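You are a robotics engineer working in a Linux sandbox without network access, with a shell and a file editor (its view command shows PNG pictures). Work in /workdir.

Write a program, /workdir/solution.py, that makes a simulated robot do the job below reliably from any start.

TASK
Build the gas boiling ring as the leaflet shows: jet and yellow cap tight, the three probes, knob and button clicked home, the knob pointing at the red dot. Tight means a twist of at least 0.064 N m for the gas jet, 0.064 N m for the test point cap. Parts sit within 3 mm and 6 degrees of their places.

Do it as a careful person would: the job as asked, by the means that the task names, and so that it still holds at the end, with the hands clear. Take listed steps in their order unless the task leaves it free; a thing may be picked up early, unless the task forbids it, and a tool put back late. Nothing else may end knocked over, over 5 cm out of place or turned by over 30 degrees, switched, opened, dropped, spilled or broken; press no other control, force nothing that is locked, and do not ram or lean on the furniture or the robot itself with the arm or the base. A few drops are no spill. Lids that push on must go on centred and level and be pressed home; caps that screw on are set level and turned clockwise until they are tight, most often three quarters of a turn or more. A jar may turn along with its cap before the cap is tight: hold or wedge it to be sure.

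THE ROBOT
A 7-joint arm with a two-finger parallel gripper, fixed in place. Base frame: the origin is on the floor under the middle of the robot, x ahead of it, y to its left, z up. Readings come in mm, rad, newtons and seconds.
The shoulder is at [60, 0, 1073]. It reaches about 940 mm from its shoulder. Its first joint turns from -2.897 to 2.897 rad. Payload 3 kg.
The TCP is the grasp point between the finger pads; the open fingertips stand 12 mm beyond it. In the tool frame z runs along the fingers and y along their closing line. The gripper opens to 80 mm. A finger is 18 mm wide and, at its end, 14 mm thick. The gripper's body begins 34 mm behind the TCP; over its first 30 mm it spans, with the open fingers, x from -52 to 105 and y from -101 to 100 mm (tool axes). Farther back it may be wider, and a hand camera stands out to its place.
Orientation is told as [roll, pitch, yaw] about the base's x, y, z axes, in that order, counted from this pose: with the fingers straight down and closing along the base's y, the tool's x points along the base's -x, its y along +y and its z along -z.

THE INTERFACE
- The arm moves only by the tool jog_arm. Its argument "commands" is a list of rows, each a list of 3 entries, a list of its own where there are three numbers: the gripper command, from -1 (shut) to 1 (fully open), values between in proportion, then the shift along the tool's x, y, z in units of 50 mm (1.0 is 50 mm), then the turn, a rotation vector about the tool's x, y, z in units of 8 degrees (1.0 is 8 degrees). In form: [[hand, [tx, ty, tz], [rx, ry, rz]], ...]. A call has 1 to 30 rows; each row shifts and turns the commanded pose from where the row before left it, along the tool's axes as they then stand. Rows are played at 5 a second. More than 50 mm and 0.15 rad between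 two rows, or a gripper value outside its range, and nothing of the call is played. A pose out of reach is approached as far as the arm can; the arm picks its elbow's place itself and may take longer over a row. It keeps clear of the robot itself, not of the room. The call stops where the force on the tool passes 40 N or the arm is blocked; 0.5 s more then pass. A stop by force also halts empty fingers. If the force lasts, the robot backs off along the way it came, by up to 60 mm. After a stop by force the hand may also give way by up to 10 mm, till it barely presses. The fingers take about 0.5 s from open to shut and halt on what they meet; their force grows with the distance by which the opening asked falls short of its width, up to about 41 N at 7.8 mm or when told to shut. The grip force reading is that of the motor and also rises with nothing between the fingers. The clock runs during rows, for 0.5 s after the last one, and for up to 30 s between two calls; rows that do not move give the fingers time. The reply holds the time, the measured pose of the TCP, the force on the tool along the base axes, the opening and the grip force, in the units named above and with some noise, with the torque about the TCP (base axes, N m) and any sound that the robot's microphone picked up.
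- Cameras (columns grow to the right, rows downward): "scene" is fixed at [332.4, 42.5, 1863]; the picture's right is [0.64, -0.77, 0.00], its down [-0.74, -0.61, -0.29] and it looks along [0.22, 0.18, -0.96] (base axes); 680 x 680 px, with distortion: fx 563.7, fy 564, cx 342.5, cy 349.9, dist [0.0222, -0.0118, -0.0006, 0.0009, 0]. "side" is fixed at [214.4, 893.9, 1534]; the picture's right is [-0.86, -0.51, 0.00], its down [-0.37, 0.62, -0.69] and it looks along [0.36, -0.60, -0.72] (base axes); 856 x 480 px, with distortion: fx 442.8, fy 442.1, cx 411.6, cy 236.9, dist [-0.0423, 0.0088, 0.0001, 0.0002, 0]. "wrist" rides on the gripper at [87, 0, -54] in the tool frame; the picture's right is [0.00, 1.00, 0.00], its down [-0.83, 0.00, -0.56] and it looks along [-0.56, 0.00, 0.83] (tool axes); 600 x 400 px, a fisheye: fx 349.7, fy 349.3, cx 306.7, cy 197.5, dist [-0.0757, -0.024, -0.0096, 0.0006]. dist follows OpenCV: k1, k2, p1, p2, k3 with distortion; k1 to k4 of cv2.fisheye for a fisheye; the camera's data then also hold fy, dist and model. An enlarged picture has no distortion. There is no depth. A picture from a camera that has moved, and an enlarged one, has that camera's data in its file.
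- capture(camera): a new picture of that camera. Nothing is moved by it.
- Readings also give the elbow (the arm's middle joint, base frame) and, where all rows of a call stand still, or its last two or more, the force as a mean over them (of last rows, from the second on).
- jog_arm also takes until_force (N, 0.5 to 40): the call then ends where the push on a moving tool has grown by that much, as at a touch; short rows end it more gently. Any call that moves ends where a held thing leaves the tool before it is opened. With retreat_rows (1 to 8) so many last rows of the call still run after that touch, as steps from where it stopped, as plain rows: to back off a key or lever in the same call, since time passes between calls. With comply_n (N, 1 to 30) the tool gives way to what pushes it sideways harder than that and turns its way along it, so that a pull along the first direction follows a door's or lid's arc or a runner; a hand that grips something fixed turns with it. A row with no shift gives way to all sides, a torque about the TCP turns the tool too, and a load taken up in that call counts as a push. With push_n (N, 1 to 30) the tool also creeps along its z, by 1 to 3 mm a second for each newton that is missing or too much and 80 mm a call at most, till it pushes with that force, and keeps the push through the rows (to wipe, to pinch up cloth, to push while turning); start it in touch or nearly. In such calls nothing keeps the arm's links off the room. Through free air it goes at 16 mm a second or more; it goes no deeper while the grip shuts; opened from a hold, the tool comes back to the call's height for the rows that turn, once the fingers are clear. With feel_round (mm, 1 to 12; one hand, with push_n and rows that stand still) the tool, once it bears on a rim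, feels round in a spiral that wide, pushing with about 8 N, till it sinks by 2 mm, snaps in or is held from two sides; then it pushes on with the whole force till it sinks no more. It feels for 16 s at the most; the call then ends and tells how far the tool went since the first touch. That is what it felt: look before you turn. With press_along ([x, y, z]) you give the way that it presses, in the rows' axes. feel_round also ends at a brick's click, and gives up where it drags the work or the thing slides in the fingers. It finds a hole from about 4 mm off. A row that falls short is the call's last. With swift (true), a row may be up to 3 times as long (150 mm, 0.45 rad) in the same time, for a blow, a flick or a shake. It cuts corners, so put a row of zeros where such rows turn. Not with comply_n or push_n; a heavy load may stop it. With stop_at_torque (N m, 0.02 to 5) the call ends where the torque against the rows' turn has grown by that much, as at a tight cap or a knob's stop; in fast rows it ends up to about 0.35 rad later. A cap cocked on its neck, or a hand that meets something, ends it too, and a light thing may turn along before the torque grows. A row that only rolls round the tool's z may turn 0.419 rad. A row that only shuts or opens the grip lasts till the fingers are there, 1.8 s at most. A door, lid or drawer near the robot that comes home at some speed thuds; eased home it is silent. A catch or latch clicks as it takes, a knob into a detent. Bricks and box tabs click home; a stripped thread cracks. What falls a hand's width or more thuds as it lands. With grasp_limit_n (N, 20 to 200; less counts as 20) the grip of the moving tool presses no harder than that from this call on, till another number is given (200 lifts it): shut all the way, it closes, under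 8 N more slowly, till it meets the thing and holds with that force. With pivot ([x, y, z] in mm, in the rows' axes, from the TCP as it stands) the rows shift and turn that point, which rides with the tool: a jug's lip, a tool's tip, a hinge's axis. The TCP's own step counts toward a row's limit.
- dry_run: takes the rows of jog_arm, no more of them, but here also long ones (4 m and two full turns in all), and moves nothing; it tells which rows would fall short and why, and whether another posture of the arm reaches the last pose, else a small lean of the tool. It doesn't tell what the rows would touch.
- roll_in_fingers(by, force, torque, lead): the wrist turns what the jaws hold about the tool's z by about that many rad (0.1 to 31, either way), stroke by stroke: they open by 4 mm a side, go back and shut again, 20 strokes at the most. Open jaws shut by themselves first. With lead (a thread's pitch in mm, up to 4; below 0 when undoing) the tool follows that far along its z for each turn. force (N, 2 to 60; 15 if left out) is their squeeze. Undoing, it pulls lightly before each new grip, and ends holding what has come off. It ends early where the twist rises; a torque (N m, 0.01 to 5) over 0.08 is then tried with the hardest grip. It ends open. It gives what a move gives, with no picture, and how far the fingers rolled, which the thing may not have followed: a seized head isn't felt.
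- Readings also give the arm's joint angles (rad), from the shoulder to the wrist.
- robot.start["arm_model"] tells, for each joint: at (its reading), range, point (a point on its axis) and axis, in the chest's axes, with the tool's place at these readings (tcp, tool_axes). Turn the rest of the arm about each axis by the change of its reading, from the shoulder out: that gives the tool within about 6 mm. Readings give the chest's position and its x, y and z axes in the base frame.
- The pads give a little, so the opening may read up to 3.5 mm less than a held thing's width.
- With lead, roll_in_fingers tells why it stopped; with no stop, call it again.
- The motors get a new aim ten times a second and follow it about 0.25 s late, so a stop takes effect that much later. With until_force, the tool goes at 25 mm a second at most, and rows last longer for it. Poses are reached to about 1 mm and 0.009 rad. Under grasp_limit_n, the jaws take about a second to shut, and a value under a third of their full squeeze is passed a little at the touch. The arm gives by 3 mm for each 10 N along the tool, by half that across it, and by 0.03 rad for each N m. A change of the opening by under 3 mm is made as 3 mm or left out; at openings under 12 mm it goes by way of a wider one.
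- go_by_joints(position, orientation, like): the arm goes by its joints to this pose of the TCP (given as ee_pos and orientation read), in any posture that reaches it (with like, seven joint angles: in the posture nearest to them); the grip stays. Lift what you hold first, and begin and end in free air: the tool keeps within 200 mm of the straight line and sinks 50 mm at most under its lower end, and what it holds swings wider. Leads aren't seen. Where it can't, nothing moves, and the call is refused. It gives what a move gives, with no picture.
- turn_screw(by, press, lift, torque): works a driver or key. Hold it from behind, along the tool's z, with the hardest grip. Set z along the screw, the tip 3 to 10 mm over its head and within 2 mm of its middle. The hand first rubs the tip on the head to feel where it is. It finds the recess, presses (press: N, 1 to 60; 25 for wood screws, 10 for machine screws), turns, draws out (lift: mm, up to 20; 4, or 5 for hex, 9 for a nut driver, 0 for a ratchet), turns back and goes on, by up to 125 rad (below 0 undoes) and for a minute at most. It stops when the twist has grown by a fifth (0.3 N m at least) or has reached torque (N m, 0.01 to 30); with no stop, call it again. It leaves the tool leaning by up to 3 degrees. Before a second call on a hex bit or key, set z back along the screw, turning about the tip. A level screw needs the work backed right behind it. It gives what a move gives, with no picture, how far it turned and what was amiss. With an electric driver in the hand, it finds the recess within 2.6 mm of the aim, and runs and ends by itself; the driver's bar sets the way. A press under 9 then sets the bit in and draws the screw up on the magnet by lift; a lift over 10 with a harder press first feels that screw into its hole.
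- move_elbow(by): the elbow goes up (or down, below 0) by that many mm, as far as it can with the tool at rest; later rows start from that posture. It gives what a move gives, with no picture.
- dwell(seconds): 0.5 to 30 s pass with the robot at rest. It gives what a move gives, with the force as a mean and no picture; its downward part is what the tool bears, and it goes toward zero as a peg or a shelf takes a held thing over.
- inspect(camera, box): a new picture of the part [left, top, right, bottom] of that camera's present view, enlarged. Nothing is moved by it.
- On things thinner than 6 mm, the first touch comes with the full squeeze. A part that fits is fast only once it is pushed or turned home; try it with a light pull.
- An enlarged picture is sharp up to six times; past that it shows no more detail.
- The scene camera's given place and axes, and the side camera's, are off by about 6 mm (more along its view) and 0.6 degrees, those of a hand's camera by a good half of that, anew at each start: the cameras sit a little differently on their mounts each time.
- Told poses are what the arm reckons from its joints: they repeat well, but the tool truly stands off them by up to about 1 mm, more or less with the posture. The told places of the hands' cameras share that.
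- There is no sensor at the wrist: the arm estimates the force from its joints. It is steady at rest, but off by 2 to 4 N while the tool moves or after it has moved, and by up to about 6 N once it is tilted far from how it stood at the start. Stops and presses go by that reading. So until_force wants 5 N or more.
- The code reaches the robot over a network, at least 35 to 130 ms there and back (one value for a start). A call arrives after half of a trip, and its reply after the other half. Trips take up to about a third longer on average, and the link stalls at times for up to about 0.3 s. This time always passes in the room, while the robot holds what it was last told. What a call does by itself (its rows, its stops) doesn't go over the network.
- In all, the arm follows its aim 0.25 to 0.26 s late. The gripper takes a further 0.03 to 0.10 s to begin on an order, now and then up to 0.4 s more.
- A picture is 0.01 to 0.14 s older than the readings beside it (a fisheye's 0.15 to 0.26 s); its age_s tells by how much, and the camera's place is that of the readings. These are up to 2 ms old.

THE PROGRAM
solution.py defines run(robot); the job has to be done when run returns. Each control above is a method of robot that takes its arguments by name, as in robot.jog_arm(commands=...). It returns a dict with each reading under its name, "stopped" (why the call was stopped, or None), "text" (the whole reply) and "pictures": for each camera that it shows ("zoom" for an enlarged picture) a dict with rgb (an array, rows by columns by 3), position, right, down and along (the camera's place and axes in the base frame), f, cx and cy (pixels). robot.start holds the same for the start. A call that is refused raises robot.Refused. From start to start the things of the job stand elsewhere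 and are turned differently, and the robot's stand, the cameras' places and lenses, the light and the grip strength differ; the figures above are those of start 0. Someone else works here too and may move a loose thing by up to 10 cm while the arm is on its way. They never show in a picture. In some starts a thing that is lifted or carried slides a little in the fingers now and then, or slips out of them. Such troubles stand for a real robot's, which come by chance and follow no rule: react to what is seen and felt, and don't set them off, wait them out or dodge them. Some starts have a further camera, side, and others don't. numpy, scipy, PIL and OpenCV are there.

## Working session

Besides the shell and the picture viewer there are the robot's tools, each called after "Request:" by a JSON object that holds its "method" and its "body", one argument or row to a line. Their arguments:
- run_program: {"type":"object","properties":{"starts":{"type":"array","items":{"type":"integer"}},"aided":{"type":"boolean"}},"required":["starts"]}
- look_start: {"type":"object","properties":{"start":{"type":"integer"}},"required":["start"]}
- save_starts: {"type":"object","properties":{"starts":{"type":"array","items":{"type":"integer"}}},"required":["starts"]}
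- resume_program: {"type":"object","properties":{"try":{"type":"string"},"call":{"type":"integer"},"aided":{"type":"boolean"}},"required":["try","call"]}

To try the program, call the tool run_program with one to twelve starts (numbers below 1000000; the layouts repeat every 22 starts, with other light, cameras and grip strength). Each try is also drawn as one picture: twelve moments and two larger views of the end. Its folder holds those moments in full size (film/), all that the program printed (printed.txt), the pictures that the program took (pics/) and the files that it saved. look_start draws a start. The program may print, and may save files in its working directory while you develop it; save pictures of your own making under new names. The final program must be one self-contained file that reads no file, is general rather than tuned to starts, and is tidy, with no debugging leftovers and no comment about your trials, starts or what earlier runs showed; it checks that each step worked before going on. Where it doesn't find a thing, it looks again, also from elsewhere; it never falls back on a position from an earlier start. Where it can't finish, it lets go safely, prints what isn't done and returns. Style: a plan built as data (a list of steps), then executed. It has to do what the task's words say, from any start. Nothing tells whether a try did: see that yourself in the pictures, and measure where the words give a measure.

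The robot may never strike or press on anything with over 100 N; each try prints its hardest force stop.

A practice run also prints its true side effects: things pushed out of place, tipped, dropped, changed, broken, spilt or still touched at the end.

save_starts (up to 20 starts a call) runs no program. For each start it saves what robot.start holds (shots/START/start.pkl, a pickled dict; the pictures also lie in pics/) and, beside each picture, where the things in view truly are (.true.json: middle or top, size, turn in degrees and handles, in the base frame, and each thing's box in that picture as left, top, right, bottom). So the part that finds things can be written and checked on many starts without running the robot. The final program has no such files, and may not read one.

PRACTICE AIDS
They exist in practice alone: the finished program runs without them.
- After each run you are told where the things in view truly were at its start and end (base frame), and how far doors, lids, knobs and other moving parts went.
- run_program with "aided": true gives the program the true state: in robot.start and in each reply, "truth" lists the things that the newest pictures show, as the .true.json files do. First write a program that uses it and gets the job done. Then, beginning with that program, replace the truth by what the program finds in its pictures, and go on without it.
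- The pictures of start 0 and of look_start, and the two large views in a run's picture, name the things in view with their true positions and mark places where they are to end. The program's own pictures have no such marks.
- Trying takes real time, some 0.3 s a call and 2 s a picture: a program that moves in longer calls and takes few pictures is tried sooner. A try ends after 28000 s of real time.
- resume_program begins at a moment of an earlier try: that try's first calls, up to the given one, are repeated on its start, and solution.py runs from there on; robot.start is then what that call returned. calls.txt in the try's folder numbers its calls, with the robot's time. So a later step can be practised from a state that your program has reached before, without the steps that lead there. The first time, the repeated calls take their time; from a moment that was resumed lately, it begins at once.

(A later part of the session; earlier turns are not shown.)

```bash
cd /workdir && cat src/j_hand.py src/k_scout.py
```

```text
# ---------------------------------------------------------------- moving the hand over the bench

HEADROOM, TOUCH = 10.0, 7.0


def arch(heights):
    """The lowest line that bends only downward and passes over all the heights."""
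    marks, top = np.arange(len(heights)), heights.copy()
    for first, last in itertools.combinations(marks, 2):
        top = np.maximum(top, np.interp(marks, [first, last], heights[[first, last]], -np.inf, -np.inf))
    return top


def alike(tools, other):
    return np.all(np.abs(tools - other)[..., :3, :] < [0.35, 0.35, 0.35, 7], axis=(-2, -1))


@dataclass
class Grip:
    cost: float
    width: float = None
    tool: np.ndarray = None


class Hand:
    """Moves the gripper, and the part in it, clear of what stands on the bench."""

    def __init__(self, arm, bench):
        self.arm, self.bench = arm, bench
        self.held, self.width, self.origin = None, 0.0, None

    @property
    def carried(self):
        """The held part's pose in the room."""
        return self.arm.tool @ self.held.pose

    def safe_heights(self, tools):
        relief = self.bench.relief()
        room = np.minimum(relief.hand_room(tools, self.arm.opening, 12), relief.arm_room(self.arm.posture(tools), 12))
        if self.held:
            room = np.minimum(room, relief.room(apply(tools @ self.held.pose, self.held.kind.mesh.cloud(4.0)), 12))
        return tools[:, 2, 3] + HEADROOM - room

    def rise(self, height=0.0):
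        """Lifts the tool straight up by so much, or more till it is clear of its neighbours."""
        tool = self.arm.tool
        height = max(height, self.safe_heights(tool[None])[0] - tool[2, 3])
        if height > 2:
            self.arm.move(raised(tool, height), step=12 if self.held else 25)

    def approach(self, target):
        """Goes to the target, or as low over it as is safe from the side."""
        arm = self.arm
        self.rise()
        way = arm.between(arm.tool, target, 10 if self.held else 13, 0.042)
        heights = self.safe_heights(way)
        heights[1:-1] = ndimage.maximum_filter1d(heights, 3)[1:-1]
        heights[[0, -1]] = np.maximum(heights, way[:, 2, 3])[[0, -1]]
        way[:, 2, 3] = arch(heights)
        arm.move(*way[:0:-3][::-1])
        if abs(arm.reading['joint angles'][2]) > 0.8:
            arm.call('move_elbow', by=200)
        if np.linalg.norm((arm.tool - way[-1])[:3, 3]) > 1.5:
            arm.move(way[-1])

    def lower(self, target, force=TOUCH):
        """Sinks straight to the target, or till something resists; gives how far over it the tool stays."""
        arm = self.arm
        gap = (arm.tool - target)[2, 3]
        miss = inverse(arm.tool) @ raised(target, gap)
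        if np.linalg.norm(miss[:3, 3]) > 6 or np.linalg.norm(rotvec(miss)) > 0.1:
            raise Hitch('the arm does not reach the place')
        for height, step in ((max(gap - 2, 0), 2.0), (12.0, 5.0), (4.0, 2.0), (0.0, 2.0)):
            if (height < gap - 1 or not height) and arm.follow([raised(target, height)], step, until_force=force):
                break
        return (arm.tool - target)[2, 3]

    def press(self, force, harder=False, **options):
        """Presses straight down till something clicks or the time is up, and takes the load off again."""
        arm = self.arm
        down = (arm.tool[:3, :3].T @ -Z).tolist()
        for _ in range(1 if options else 2):
            if not arm.heard:
                arm.call('jog_arm', commands=arm.still(12), push_n=force, press_along=down, **options)
        if harder and not arm.heard:
            arm.follow([raised(arm.tool, -2)], 0.5, until_force=6)
        if arm.reading['force'][2] > 12:
            arm.move(raised(arm.tool, 0.02 * arm.reading['force'][2]))

    def grasp(self, part, width):
        """Shuts on the part, and checks that it is between the fingers."""
        self.arm.set_jaws(0)
        if abs(self.arm.opening + 1.2 - width) > 2.5 + 0.04 * width or self.arm.opening < 1:
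            raise Hitch(f'the fingers shut on {self.arm.opening:.1f} mm, not on the {part.kind.name}')
        self.bench.loose.remove(part)
        self.origin = part.pose
        self.held, self.width = Part(part.kind, inverse(self.arm.tool) @ part.pose), self.arm.opening

    def release(self):
        """Opens a little; gives the part as it is left."""
        part = Part(self.held.kind, self.carried, 1.0)
        self.held = None
        self.arm.set_jaws(self.width + 9)
        return part

    def has_lost_it(self):
        return self.arm.opening < self.width - 3.5 or self.arm.opening < 1

    def costs(self, relief, tools, width, gap):
        """How poor each tool pose is for holding something of that width; infinite where the hand has no room."""
        shape, tools, opening = tools.shape[:-2], tools.reshape(-1, 4, 4), min(width + gap, 80)
        costs = np.where((tools[:, 2, 2] < -0.3) & (np.abs(tools[:, 2, 1]) < 0.5), 4 * tools[:, 2, 1] ** 2, np.inf)

        def barred(room):
            return np.where(room < 0.7, np.inf, 0)

        def of_arm(tools):
            posture = self.arm.posture(tools)
            return 2 * posture.strain + barred(relief.arm_room(posture, 2))

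        def of_hand(tools):
            room = np.minimum(relief.hand_room(tools, opening, 2), relief.room(apply(tools, fingers(round(width)).cloud(3.0)), 0))
            wide = relief.hand_room(tools, opening, 6, 2)
            return barred(room) + 0.5 * ramp(room, 3, 0.7) + ramp(room - wide, 0, 4) * ramp(wide, 3, 0)

        for stage in (lambda tools: barred(relief.hand_room(tools, opening, 2, 20)), of_arm, of_hand):
            left = np.isfinite(costs)
            if left.any():
                costs[left] += stage(tools[left])
        return costs.reshape(shape)

    def exits(self, relief, goals):
        """A function that tells how poor a hold is for setting a part down at the best of the goals."""
        return functools.cache(lambda hold: self.costs(relief, goals @ hold.at, hold.width, 9).min())

    def best_grip(self, relief, part, exits, shunned=(), near=None):
        """The best hold that takes the part from its place to a goal; its cost is infinite where there is none."""
        best = Grip(np.inf)
        for batch in part.kind.batches:
            if batch[0].cost >= best.cost:
                continue
            tools = np.array([part.pose @ part.kind.spins() @ hold.at for hold in batch])
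            costs = self.costs(relief, tools, batch[0].width, 16) + [[hold.cost] for hold in batch]
            for other in shunned:
                costs += 2 * alike(tools, other)
            if near is not None:
                costs += np.linalg.norm((tools - near)[..., :3, :3], axis=(-2, -1))
            for i in np.argsort(costs.min(axis=1)):
                if costs[i].min() < best.cost and costs[i].min() + exits(batch[i]) < best.cost:
                    best = Grip(costs[i].min() + exits(batch[i]), batch[i].width, tools[i, np.argmin(costs[i])])
        return best

    def plan_grip(self, part, goals, shunned=(), near=None):
        relief = self.bench.relief(without=part)
        return self.best_grip(relief, part, self.exits(relief, goals), shunned, near)

    def plan_halt(self, part, goals):
        """Poses in which the part can be set down, to be taken again for one of the goals."""
        relief, kind = self.bench.relief(without=part), part.kind
        onward = self.exits(relief, goals)
        places = self.bench.free_places(relief, kind.mesh.size / 2 + 10, self.arm.shoulder)
        ways = [[np.eye(4)], [spin(Z, yaw) @ fall for fall in kind.falls if fall[2, 2] > -0.9 for yaw in circle(8)]]
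        for turns in ways:
            halts = [resting(kind, turn, place, relief) for place in places for turn in turns]
            costs = [self.best_grip(relief, Part(kind, T), onward).cost for T in halts]
            for cost, T in sorted(zip(costs, halts), key=lambda pair: pair[0])[:8]:
                poses = T @ kind.spins(24)
                if np.isfinite(cost) and np.isfinite(self.best_grip(relief, part, self.exits(relief, poses)).cost):
                    return poses
        raise Hitch(f'no hold takes the {kind.name} to its seat')

    def plan_placing(self, goals, shunned=()):
        """The goal at which the hand has the best place, holding the part as it does."""
        tools = goals @ inverse(self.held.pose)
        relief = self.bench.relief()
        for lift in (0, 1.5, 3):
            costs = self.costs(relief, raised(tools, lift), self.width + 1.2, 9)
            if np.isfinite(costs.min()):
                costs += sum(2 * alike(tools, other) for other in shunned)
                return goals[np.argmin(costs + 0.1 * np.abs(self.arm.posture(tools).roll + 0.785))]
        raise Hitch(f'the hand has no room to set the {self.held.kind.name} down')


# ---------------------------------------------------------------- looking

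SURVEYS = ([(-450, -110), (-260, -10), (260, -40), (450, -10)],
           [(-330, -190), (-400, 80), (380, 100), (330, -180), (0, -200)],
           [(-560, -60), (-230, 120), (0, 0), (230, 120), (560, -100)])


class Scout:
    """Looks with the hand's camera, and keeps what is known of the bench up to date."""

    def __init__(self, hand, kinds):
        self.hand, self.bench, self.eyes, self.kinds = hand, hand.bench, Eyes(hand.arm), kinds
        self.surveys = itertools.cycle(SURVEYS)

    def look(self, point, distance, radius, slant=0.45, unlike=()):
        self.hand.approach(self.eyes.viewpoint(self.bench.relief(), point, distance, slant, unlike))
        return self.eyes.zoom(point, radius)

    def find_site(self):
        """Finds the base and the leaflet behind it, and how the camera sits."""
        bench, arm = self.bench, self.hand.arm
        for azimuth in (0, 0.45, -0.45, 0.9, -0.9, 1.35, -1.35, 0.2, -0.2, 0.7, -0.7):
            guess = arm.shoulder * [1, 1, 0] + 600 * level(azimuth) + (BENCH_HEIGHT + PLATE) * Z
            base, score = find_base(self.look(guess, 560, 300, 0.3), guess)
            if score > 0.27:
                break
        else:
            raise Hitch('the base is not to be seen')
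        bench.base = base
        over = self.look(bench.place(0, 60) + PLATE * Z, 560, 300, 0.3)
        bench.base = find_base(over, base[:3, 3])[0]
        front = pose(bench.place(0, 143), heading(bench.place(1, 0) - bench.place(0, 0)) * Z)
        leaflet, score = find_leaflet(over, front)
        bench.leaflet = [leaflet] if score > 0.25 else [front @ spot(x, 10) for x in (-150, 150)]
        bench.furnish(Relief(BENCH_HEIGHT + 100))
        if not self.hand.held:
            arm.set_jaws(30)
        views = []
        for _ in range(3):
            views.append(self.look(apply(bench.base, (0, -30, 0)), 240, 150, 0.6, views))
        bench.base, self.eyes.mount, score = calibrate(bench.base, views)
        if score < 0.2:
            raise Hitch('the base is not clearly seen')
        self.plate = bench.base[2, 3]

    def missing(self):
        """The kinds of the parts whose places are not known."""
        wanted = list(self.kinds)
        for part in self.bench.loose + self.bench.built() + [self.hand.held]:
            if part and part.kind in wanted:
                wanted.remove(part.kind)
        return wanted

    def collect(self, views, fallen):
        """Notes the missing parts that the pictures show; a doubtful one gets a closer look."""
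        bench = self.bench
        parts = find_parts(views, bench.ground, self.missing(), bench.loose + bench.built(), fallen)
        bench.loose += parts
        for part in parts:
            if part.score < SURE and not self.examine(part):
                bench.loose.remove(part)
            elif part.kind.holder and part.pose[2, 2] > 0.95:
                bench.holders.append((part.kind.holder, part.pose))

    def survey(self, fallen):
        """Looks the bench over, from other places each time."""
        bench = self.bench
        views = [self.look(bench.place(*at), 420, 250, 0.35) for at in next(self.surveys)]
        if bench.ground.floor > self.plate:
            bench.furnish(map_ground(views, self.plate - PLATE))
        self.collect(views, fallen)

    def refine(self, part, views, radius):
        """Sets the part's pose from the pictures, if the last one shows it; tells whether it does."""
        kind = part.kind
        T, scores = recognise(kind, views, part.middle, radius, self.bench.ground, (False, True), [part.pose],
                              self.bench.screens(part.middle, part))
        if scores[-1] > SEEN:
            part.pose, part.score = T, scores[-1]
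        return scores[-1] > SEEN

    def examine(self, part, unlike=()):
        """A close picture of the part, or None where it is not near its noted place."""
        size = part.kind.mesh.size
        view = self.look(part.middle, 190 + 0.5 * size, 45 + 0.55 * size, unlike=unlike)
        return view if self.refine(part, [view], 20) else None

    def locate(self, kind, choose):
        """The loose part of that kind that the function chooses, with a fresh picture of it."""
        bench = self.bench
        for _ in range(2 * len(SURVEYS) + 1):
            parts = [part for part in bench.loose if part.kind is kind]
            if not parts:
                self.survey(True)
                continue
            part = choose(parts)
            view = self.examine(part)
            if view:
                return part, view
            view = self.look(part.middle, 330, 190, 0.35)
            bench.loose.remove(part)
            self.collect([view], True)
        raise Hitch(f'the {kind.name} is not to be seen')

    def follow_base(self, view):
        """Sets the base's pose anew from a close picture."""
        bench = self.bench
        start = raised(bench.base, self.plate - bench.base[2, 3])
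        screens = bench.screens(bench.base[:3, 3]) + ([(self.hand.held.kind.mesh, self.hand.carried)] if self.hand.held else [])
        T, support = fit(BASE, start, [view], [3, 3, 0.4, 1e-3, 1e-3, 0.01], (4, 2.5, 1.5, 1, 0.7), screens, 600)
        if support[0] < 0.12:
            self.find_site()
            raise Hitch('the base has moved')
        bench.base = T

    def gauge(self):
        """Measures how the part sits in the fingers, where it may have sunk or swung; gives the picture."""
        held = self.hand.held
        kind, wide = held.kind, held.kind is SPILL_RING
        view = self.eyes.zoom(self.hand.arm.tool[:3, 3] + 0.3 * (self.hand.carried - self.hand.arm.tool)[:3, 3], 100)
        frame = pose(view.tool[:3, 3], (heading(view.tool[:3, 1]) - np.pi / 2) * Z)
        spread = [0.25, 0.7, 2.5, 0.08 if wide else 0.02, 0.1, 0.1]
        before, best = inverse(frame) @ view.tool @ held.pose, (0.0, None)
        for sinks, swings in (((0, 3, -2), (0, 0.15, -0.15)), ((0, 4, 8, 12), np.arange(-1.35, 1.4, 0.3))):
            turns = [spin(Z, angle) for angle in (0, -0.07, 0.07, -0.14, 0.14)[:5 if wide else 1]]
            for sink, angle, turn, twist in itertools.product(sinks, swings, turns, kind.twists):
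                start = frame @ pose(-sink * Z, angle * Y) @ turn @ before @ twist
                T, support = fit(kind.mesh, start, [view], spread, (3, 1.8, 1, 0.6), frame=frame, colour=kind.paint)
                score = likeness(kind, T, [view], support)[0] - 0.005 * abs(sink) - 0.1 * abs(angle)
                best = max(best, (score, T), key=lambda pair: pair[0])
            if best[0] > 2 * SEEN:
                break
        if best[0] < 0.7 * SEEN:
            raise Hitch(f'the {kind.name} is not seen in the fingers')
        held.pose = inverse(view.tool) @ best[1]
        return view

    def seat_of(self, step, views):
        """Where the step's part is found near its seat, in the base's frame, and how surely."""
        bench, kind = self.bench, step.kind
        screens = [(part.kind.mesh, part.pose) for part in bench.built()] + [(BASE, bench.base)]
        found = [fit(kind.mesh, raised(bench.base @ step.seat @ turn, height), views, [0.7, 0.7, 3, 0.05, 0.05, 0.2],
                     (2.5, 1.5, 1, 0.6), screens, colour=kind.paint)
                 for height in (0, 3.5, step.mouth) for turn in kind.twists]
        scores = [likeness(kind, T, views, supports, screens).mean() for T, supports in found]
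        return inverse(bench.base) @ found[np.argmax(scores)][0], max(scores)
```

```bash
cd /workdir && cat src/d_arm.py src/e_relief.py src/f_eyes.py src/g_parts.py
```

```text
# ---------------------------------------------------------------- the arm

DOWN = pose(turn=np.diag([-1.0, 1.0, -1.0]))
UPPER_ARM, FOREARM, WRIST_ASIDE, WRIST_ALONG = 326.6, 392.8, 88.0, 207.0
ROW_MM, ROW_RAD = 50.0, np.radians(8)


class Hitch(Exception):
    """Something did not go as planned; the step may be tried again."""


class Posture:
    """How the arm stands, elbow up, for each of a stack of tool poses."""

    def __init__(self, shoulder, tools):
        x, y, z, place = np.moveaxis(tools[:, :3], -1, 0)
        hub = place - WRIST_ALONG * z - shoulder
        hinge = np.cross(Z, unit(hub * [1, 1, 0]))
        for _ in range(12):
            aside = unit(np.cross(z, hinge))
            wrist = hub - WRIST_ASIDE * aside
            span, out = np.linalg.norm(wrist, axis=1), unit(wrist * [1, 1, 0])
            bend = np.arccos(np.clip((span ** 2 + FOREARM ** 2 - UPPER_ARM ** 2) / (2 * span * FOREARM), -1, 1))
            slope = (np.arcsin(wrist[:, 2] / span) - bend - 0.212)[:, None]
            fore, side = out * np.cos(slope) + Z * np.sin(slope), np.cross(Z, out)
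            square = np.cross(fore, z)
            hinge = unit(0.15 * hinge + square * np.where(dot(square, side) < 0, -1, 1)[:, None])
        self.azimuth = np.arctan2(out[:, 1], out[:, 0])
        self.roll = wrapped(np.arctan2(dot(y, aside), -dot(x, aside)) + 0.785) - 0.785
        nod = np.arctan2(dot(square, hinge), dot(fore, z))
        twist = np.arccos(np.clip(dot(side, hinge), -1, 1))
        loads = np.array([ramp(span, 660, 717), ramp(span, 330, 225), ramp(np.abs(self.roll + 0.785), 2.1, 2.72),
                          ramp(nod, 0.5, -0.5), ramp(nod, 2.4, 3.05), ramp(twist, 0.9, 1.7)])
        self.strain = np.where(loads.max(axis=0) < 1, np.sum(loads ** 2, axis=0), np.inf)
        joints = [wrist + across * hinge - back * fore for across in (-70, 0, 70) for back in (0, 110, 220)]
        self.joints = shoulder + np.stack(joints + [hub, (hub + wrist) / 2], axis=1)


class Arm:
    """The robot's controls, in terms of tool poses."""

    def __init__(self, robot):
        self.robot, self.reading, self.grip, self.heard = robot, robot.start, 1.0, []
        self.shoulder = np.add(robot.start['chest position'], robot.start['arm_model']['point'][0])

    @property
    def tool(self):
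        turn = Rotation.from_euler('xyz', self.reading['orientation']).as_matrix()
        return pose(self.reading['ee_pos'], turn) @ DOWN

    @property
    def opening(self):
        return self.reading['grip_width']

    def posture(self, tools):
        return Posture(self.shoulder, np.reshape(tools, (-1, 4, 4)))

    def call(self, control, **arguments):
        reply = getattr(self.robot, control)(**arguments)
        if 'ee_pos' in reply:
            self.reading = reply
        self.heard += [line for line in reply['text'].splitlines() if line.startswith('heard')]
        return reply

    def still(self, count):
        return [[self.grip, [0, 0, 0], [0, 0, 0]]] * count

    def rows(self, poses, step=40.0, turn=0.13):
        """The rows that lead from where the tool stands through the poses."""
        rows, last = [], self.tool
        for target in poses:
            change = inverse(last) @ target
            shift, rotation = change[:3, 3], rotvec(change)
            count = int(max(np.linalg.norm(shift) / step, np.linalg.norm(rotation) / turn)) + 1
            for i in range(count):
                along = pose(turn=rotation * i / count)[:3, :3].T @ shift / count
                rows.append([self.grip, (along / ROW_MM).tolist(), (rotation / count / ROW_RAD).tolist()])
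            last = target
        return rows

    def follow(self, poses, step=40.0, **options):
        """Moves through the poses; gives the reason if the move was stopped."""
        rows = self.rows(poses, step) + self.still(2)
        for first in range(0, len(rows), 30):
            stopped = self.call('jog_arm', commands=rows[first:first + 30], **options)['stopped']
            if stopped:
                return stopped
        return None

    def move(self, *poses, step=40.0):
        stopped = self.follow(poses, step)
        if stopped:
            raise Hitch(f'the arm was stopped: {stopped}')

    def set_jaws(self, opening, **options):
        self.grip = float(np.clip(opening / 40 - 1, -1, 1))
        self.call('jog_arm', commands=self.still(3), **options)

    def between(self, start, end, step, turn):
        """Poses on the way from one to another, turning the way that the wrist's last joint allows."""
        ends = self.posture([start, end])
        lean = rotvec(swing(start[:3, 2], end[:3, 2]))
        roll = rotvec(inverse(pose(turn=lean) @ start) @ end)[2]
        allowed = np.diff(ends.roll - ends.azimuth)[0]
        roll = allowed + wrapped(roll - allowed)
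        count = max(np.linalg.norm((end - start)[:3, 3]) / step, (np.linalg.norm(lean) + abs(roll)) / turn)
        poses = []
        for share in np.linspace(0, 1, int(count) + 2):
            T = pose(turn=lean * share) @ start @ spin(Z, roll * share)
            T[:3, 3] = start[:3, 3] + share * (end - start)[:3, 3]
            out = (T[:3, 3] - self.shoulder) * [1, 1, 0]
            if 0 < share < 1:
                T[:3, 3] += unit(out) * max(290 - np.linalg.norm(out), 0)
            poses.append(T)
        return np.array(poses)


# ---------------------------------------------------------------- the bench as a height map

class Relief:
    """The height of whatever stands on the bench, on a grid round the robot."""

    CELL, COUNT = 2.0, 1200

    def __init__(self, floor):
        self.floor, self.heights = floor, np.full((self.COUNT, self.COUNT), floor, np.float32)
        self._swollen = {}

    def copy(self):
        other = Relief(self.floor)
        other.heights[:] = self.heights
        return other

    def cells(self, points):
        index = np.clip(np.rint(points[..., :2] / self.CELL + self.COUNT / 2), 0, self.COUNT - 1).astype(int)
        return index[..., 0], index[..., 1]

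    def places(self, rows, columns):
        return (np.stack([rows, columns], axis=-1) - self.COUNT / 2) * self.CELL

    def add(self, mesh, T):
        points = apply(T, mesh.cloud(1.3))
        np.maximum.at(self.heights, self.cells(points), points[:, 2].astype(np.float32))
        self._swollen = {}

    def swollen(self, margin):
        if margin not in self._swollen:
            size = 2 * round(margin / self.CELL) + 1
            shape = cv2.getStructuringElement(cv2.MORPH_ELLIPSE if size < 20 else cv2.MORPH_RECT, (size, size))
            self._swollen[margin] = cv2.dilate(self.heights, shape)
        return self._swollen[margin]

    def under(self, points, margin=2):
        """The greatest height within the margin of each point."""
        return self.swollen(margin)[self.cells(np.asarray(points))]

    def support(self, point):
        """The height of the flat on which a thing at that point would lie."""
        return float(np.median(self.heights[self.cells(point + 14 * np.array([level(a) for a in circle(9)]))]))

    def is_flat(self, point, radius):
        ring = np.array([level(a) * share for a in circle(16) for share in (0.5, 1)])
        return np.ptp(self.heights[self.cells(point + radius * ring)]) < 0.5

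    def room(self, points, margin):
        """How far each set of points could sink before it meets something within the margin."""
        return np.min(points[..., 2] - self.under(points, margin), axis=-1)

    def hand_room(self, tools, opening, margin, every=1):
        """The same for the hand at each of the tool poses, judged by every so many of its points."""
        return np.minimum(self.room(apply(tools, fingers(round(opening)).cloud(3.0)[::every]), margin),
                          self.room(apply(tools, PALM[::every]), margin + 2) - 1.5)

    def arm_room(self, posture, margin):
        """The same for the wrist and the forearm."""
        return self.room((posture.joints[:, :, None] + JOINT).reshape(len(posture.joints), -1, 3), margin + 10) - 8

    def screens(self, eyes, point):
        """Whether something stands between each eye and the point."""
        way = unit(eyes - point)[:, None] * np.arange(14, 200, 3)[:, None]
        return self.room(point + way, 2) < 0


# ---------------------------------------------------------------- the cameras

class Eyes:
    """Takes enlarged pictures, and picks the places to take them from."""

    def __init__(self, arm):
        self.arm, self.lenses = arm, arm.robot.start['pictures']
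        self.rig = inverse(arm.tool) @ View(self.lenses['wrist']).told
        self.mount = np.eye(4)

    def pixel(self, camera, point):
        """Where a point lies in the camera's distorted picture, and the pixels to a mm there."""
        lens = self.lenses[camera]
        place = self.arm.tool @ self.rig if camera == 'wrist' else View(lens).told
        seen = apply(inverse(place), point)
        matrix = np.array([[lens['f'], 0, lens['cx']], [0, lens.get('fy', lens['f']), lens['cy']], [0, 0, 1]])
        project = cv2.fisheye.projectPoints if lens.get('model') == 'fisheye' else cv2.projectPoints
        pixel = project(seen.reshape(1, 1, 3), np.zeros(3), np.zeros(3), matrix, np.array(lens['dist'], float))[0]
        return pixel.ravel(), lens['f'] / np.linalg.norm(seen)

    def zoom(self, point, radius, camera='wrist'):
        """A picture of what lies within the radius of the point."""
        size = np.array(self.lenses[camera]['rgb'].shape[1::-1])
        pixel, scale = self.pixel(camera, point)
        half = min(max(radius * scale, 34), size.min() / 2)
        middle = np.clip(pixel, half, size - half)
        box = np.rint([*(middle - half), *(middle + half)]).astype(int).tolist()
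        picture = self.arm.call('inspect', camera=camera, box=box)['pictures']['zoom']
        if camera != 'wrist':
            return View(picture)
        view = View(picture, self.mount, opening=self.arm.opening)
        view.tool = view.told @ inverse(self.rig)
        return view

    def viewpoint(self, relief, point, distance, slant, unlike=()):
        """A free tool pose that aims the camera at the point, from another side than the given views."""
        stretch, yaws, pitches = np.array(list(itertools.product((0.8, 1, 1.3, 1.7), circle(12), (1.1, 0.8, 0.5, 0.25, 0, -0.3)))).T
        tools = np.array([spin(Z, yaw) @ spin(Y, pitch) @ DOWN for yaw, pitch in zip(yaws, pitches)])
        looks = (tools @ self.rig)[:, :3]
        eyes = point - (distance * stretch)[:, None] * looks[:, :, 2]
        tools[:, :3, 3] = eyes - looks[:, :, 3]
        posture, now = self.arm.posture(tools), self.arm.posture(self.arm.tool)
        cost = (2 * posture.strain + 3 * (np.arccos(-looks[:, 2, 2]) - slant) ** 2 + 2 * np.abs(stretch - 1)
                + 0.6 * pitches ** 2 + 0.1 * np.abs(posture.roll - now.roll) + 3 * relief.screens(eyes, point))
        cost[np.minimum(relief.hand_room(tools, self.arm.opening, 16, 5), relief.arm_room(posture, 16)) < 15] = np.inf
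        for view in unlike:
            cost += 2 * ramp(looks[:, :, 2] @ unit(point - view.eye), 0.75, 1.0)
        if np.isinf(cost.min()):
            raise Hitch('there is no place to look from')
        return tools[np.argmin(cost)]


# ---------------------------------------------------------------- the parts and the ways to hold them

@dataclass(eq=False)
class Hold:
    """The tool's pose in a part's frame, the part's width there, and how poor a hold it is."""
    at: np.ndarray
    width: float
    cost: float


def holds(width, band, best, turns=(0,), aside=0.0, offsets=(0,), leans=(0, 15, 25, 35, 45, 55), cost=0.0,
          above=-np.inf):
    """The holds across a band of a part's height, with the hand leaning about the jaws' closing line."""
    found = []
    line = np.linspace(*band, 41)[:, None] * Z
    for lean, offset, height in itertools.product(np.unique([leans, np.negative(leans)]), offsets,
                                                  np.arange(best - 9, best + 10, 1.5)):
        at = pose((offset, 0, height)) @ spin(Y, np.radians(lean)) @ DOWN
        x, _, z = apply(inverse(at), line).T
        touch = np.mean((np.abs(x) < 8.5) & (z > -5.5) & (z < 11)) * (band[1] - band[0])
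        if touch >= 3 and apply(at, fingers(0).corners)[:, 2].min() > above:
            poor = cost + 6 / touch + (lean / 30) ** 2 + 0.02 * abs(lean) + 0.15 * abs(offset) + 0.08 * abs(height - best)
            found += [Hold(spot(0, aside, 0, turn) @ at, width, poor) for turn in turns]
    return found


@dataclass(eq=False)
class Kind:
    """A sort of part: z is its axis, and its foot is at z = 0."""
    name: str
    paint: str
    mesh: Mesh
    holds: list
    falls: tuple
    order: int = 0
    holder: Mesh = None
    share: float = 0.5

    def __post_init__(self):
        self.batches = []
        for _, group in itertools.groupby(sorted(self.holds, key=lambda hold: (hold.width, hold.cost)), lambda hold: hold.width):
            group = list(group)
            self.batches += [group[first:first + 12] for first in range(0, len(group), 12)]
        self.twists = [spin(Z, angle / self.order) for angle in circle(3)] if self.order > 1 else [np.eye(4)]

    def spins(self, count=24):
        """Turns about its axis that leave it looking the same."""
        return np.array([spin(Z, angle) for angle in circle(self.order or count)])

    def squared(self, T):
        """The same pose of a round part, turned about its axis so that its y lies level."""
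        return T if self.order else T @ spin(Z, heading(T[2, :2]))

    @functools.cache
    def lies(self, fallen, flat=True):
        """The ways it may be turned as it rests on the bench, on its foot or otherwise."""
        if fallen:
            return [spin(Z, yaw) @ fall for fall in self.falls
                    for yaw in circle(1 if fall[2, 2] < -0.99 and not self.order else 24)]
        tilts = [np.eye(4)] + [spin(level(way), 0.3) for way in circle(0 if flat else 6)]
        return [tilt @ spin(Z, yaw / (self.order or 1)) for tilt in tilts
                for yaw in circle(24 // self.order if self.order else 1)]


def bored(radius, height, bevel):
    return lathe([(0, 10), (4.3, 10), (4.3, 1), (5.3, 0), (radius, 0), (radius, height - bevel),
                  (radius - bevel, height), (0, height)], 24)


def probe(name, paint, tip):
    shape = lathe([(0, 0), (4.5, 0), (4.5, 11.6), (6, 11.6), (6, 38), (4, 41), *tip], 16)
    return Kind(name, paint, Mesh(shape), holds(12, (12, 38), 33, leans=(0, 15, 30, 45)) + holds(12, (12, 38), 28, **LYING),
                (ON_SIDE,), holder=PROBE_HOLDER, share=0.3)


ON_SIDE, UPSIDE_DOWN = spin(Y, np.pi / 2), spin(Y, np.pi)
LYING = dict(offsets=(-10, -8.5, -7, -5.5, -4, 4, 5.5, 7, 8.5, 10), leans=(*range(30, 66, 5), 90), cost=1.0)
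BOTH_WAYS = (0, np.pi)

YELLOW_CAP = Kind('test point cap', 'yellow', Mesh(bored(9, 15, 1)),
                  holds(18, (0, 14), 15) + holds(18, (0, 14), 12, **LYING), (ON_SIDE, UPSIDE_DOWN))
JET = Kind('gas jet', 'brass', Mesh(lathe([(0, 10), (4.3, 10), (4.3, 1), (5.3, 0), (8.5, 0), (8.5, 16), (4, 20), (0, 20)], 6)),
           holds(16, (0, 16), 14) + holds(16, (0, 16), 12, **LYING), (ON_SIDE,), 6)
IGNITER = probe('igniter', 'white', [(1, 41), (1, 53), (0, 53)])
THERMOCOUPLE = probe('thermocouple', 'copper', [(3, 41), (3, 50), (1.2, 56), (0, 56)])
PILOT = probe('pilot burner', 'blue', [(6, 47.1), (6, 50), (0, 50)])
SPILL_RING = Kind('spill ring', 'black', Mesh(lathe([(60.8, 0), (86.7, 0), (86.7, 17.6), (82, 17.6), (82, 2.8), (64.75, 2.8),
                                                     (64.75, 6.2), (60.8, 6.2)], 48)),
                  holds(4.2, (3, 17.6), 19.5, BOTH_WAYS, aside=84.3, leans=(0, 15, 30), above=7.4), (UPSIDE_DOWN,))
BODY = Kind('burner body', 'steel', Mesh(lathe([(15.5, 0), (21, 0), (21, 26), (23, 34), (29, 34), (29, 44), (23.7, 44),
                                                (22.5, 42.8), (22.5, 36), (15.5, 36)])),
            holds(58, (34, 44), 42), (spin(Y, 1.33), UPSIDE_DOWN))
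FLAME_RING = Kind('flame ring', 'brass', Mesh(lathe([(16, 0), (21, 0), (21, 7), (29, 7), (29, 19), (17, 19), (16, 18)])),
                  holds(58, (7, 19), 19.5), (UPSIDE_DOWN,))
BURNER_CAP = Kind('burner cap', 'black', Mesh(lathe([(0, 0), (15, 0), (15, 5.7), (29, 5.7), (29, 13.2), (18, 15.5), (0, 16)])),
                  holds(58, (5.7, 13.2), 16.5), (UPSIDE_DOWN,))
PAN_REST = Kind('pan rest', 'black', Mesh(block((-7, 7), (-7, 7), (0, 80.5)),
                                          prism([(-73.9, 72), (-7, 58.9), (-7, 80.6), (-70.8, 80.6), (-73.9, 78.7)],
                                                -6, 6, spin(X, np.pi / 2))),
                holds(14, (30, 80.5), 73, BOTH_WAYS), (spin(X, np.pi / 2), spin(X, -np.pi / 2)), 1, REST_HOLDER)
BEZEL = Kind('knob bezel', 'red', Mesh(lathe([(12.5, 0), (28, 0), (28, 6), (26, 8), (12.5, 8)])),
             holds(56, (0, 6), 12.8), (UPSIDE_DOWN,))
KNOB = Kind('gas knob', 'black', Mesh(bored(20, 13, 2), block((-5, 5), (-18.6, 18.6), (13, 28.2)),
                                      block((-1.6, 1.6), (3.9, 17.1), (28, 28.3))),
            holds(10, (13, 28.2), 26, (np.pi / 2, -np.pi / 2), above=14)
            + holds(40, (0, 11), 14, circle(12), leans=(0, 20), cost=1.5),
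            (spin(Y, 2.25), spin(Y, -2.25), UPSIDE_DOWN), 1)
BUTTON = Kind('spark button', 'red', Mesh(bored(9, 16, 2)),
              holds(18, (0, 14), 15) + holds(18, (0, 14), 12, **LYING), (ON_SIDE, UPSIDE_DOWN))
```

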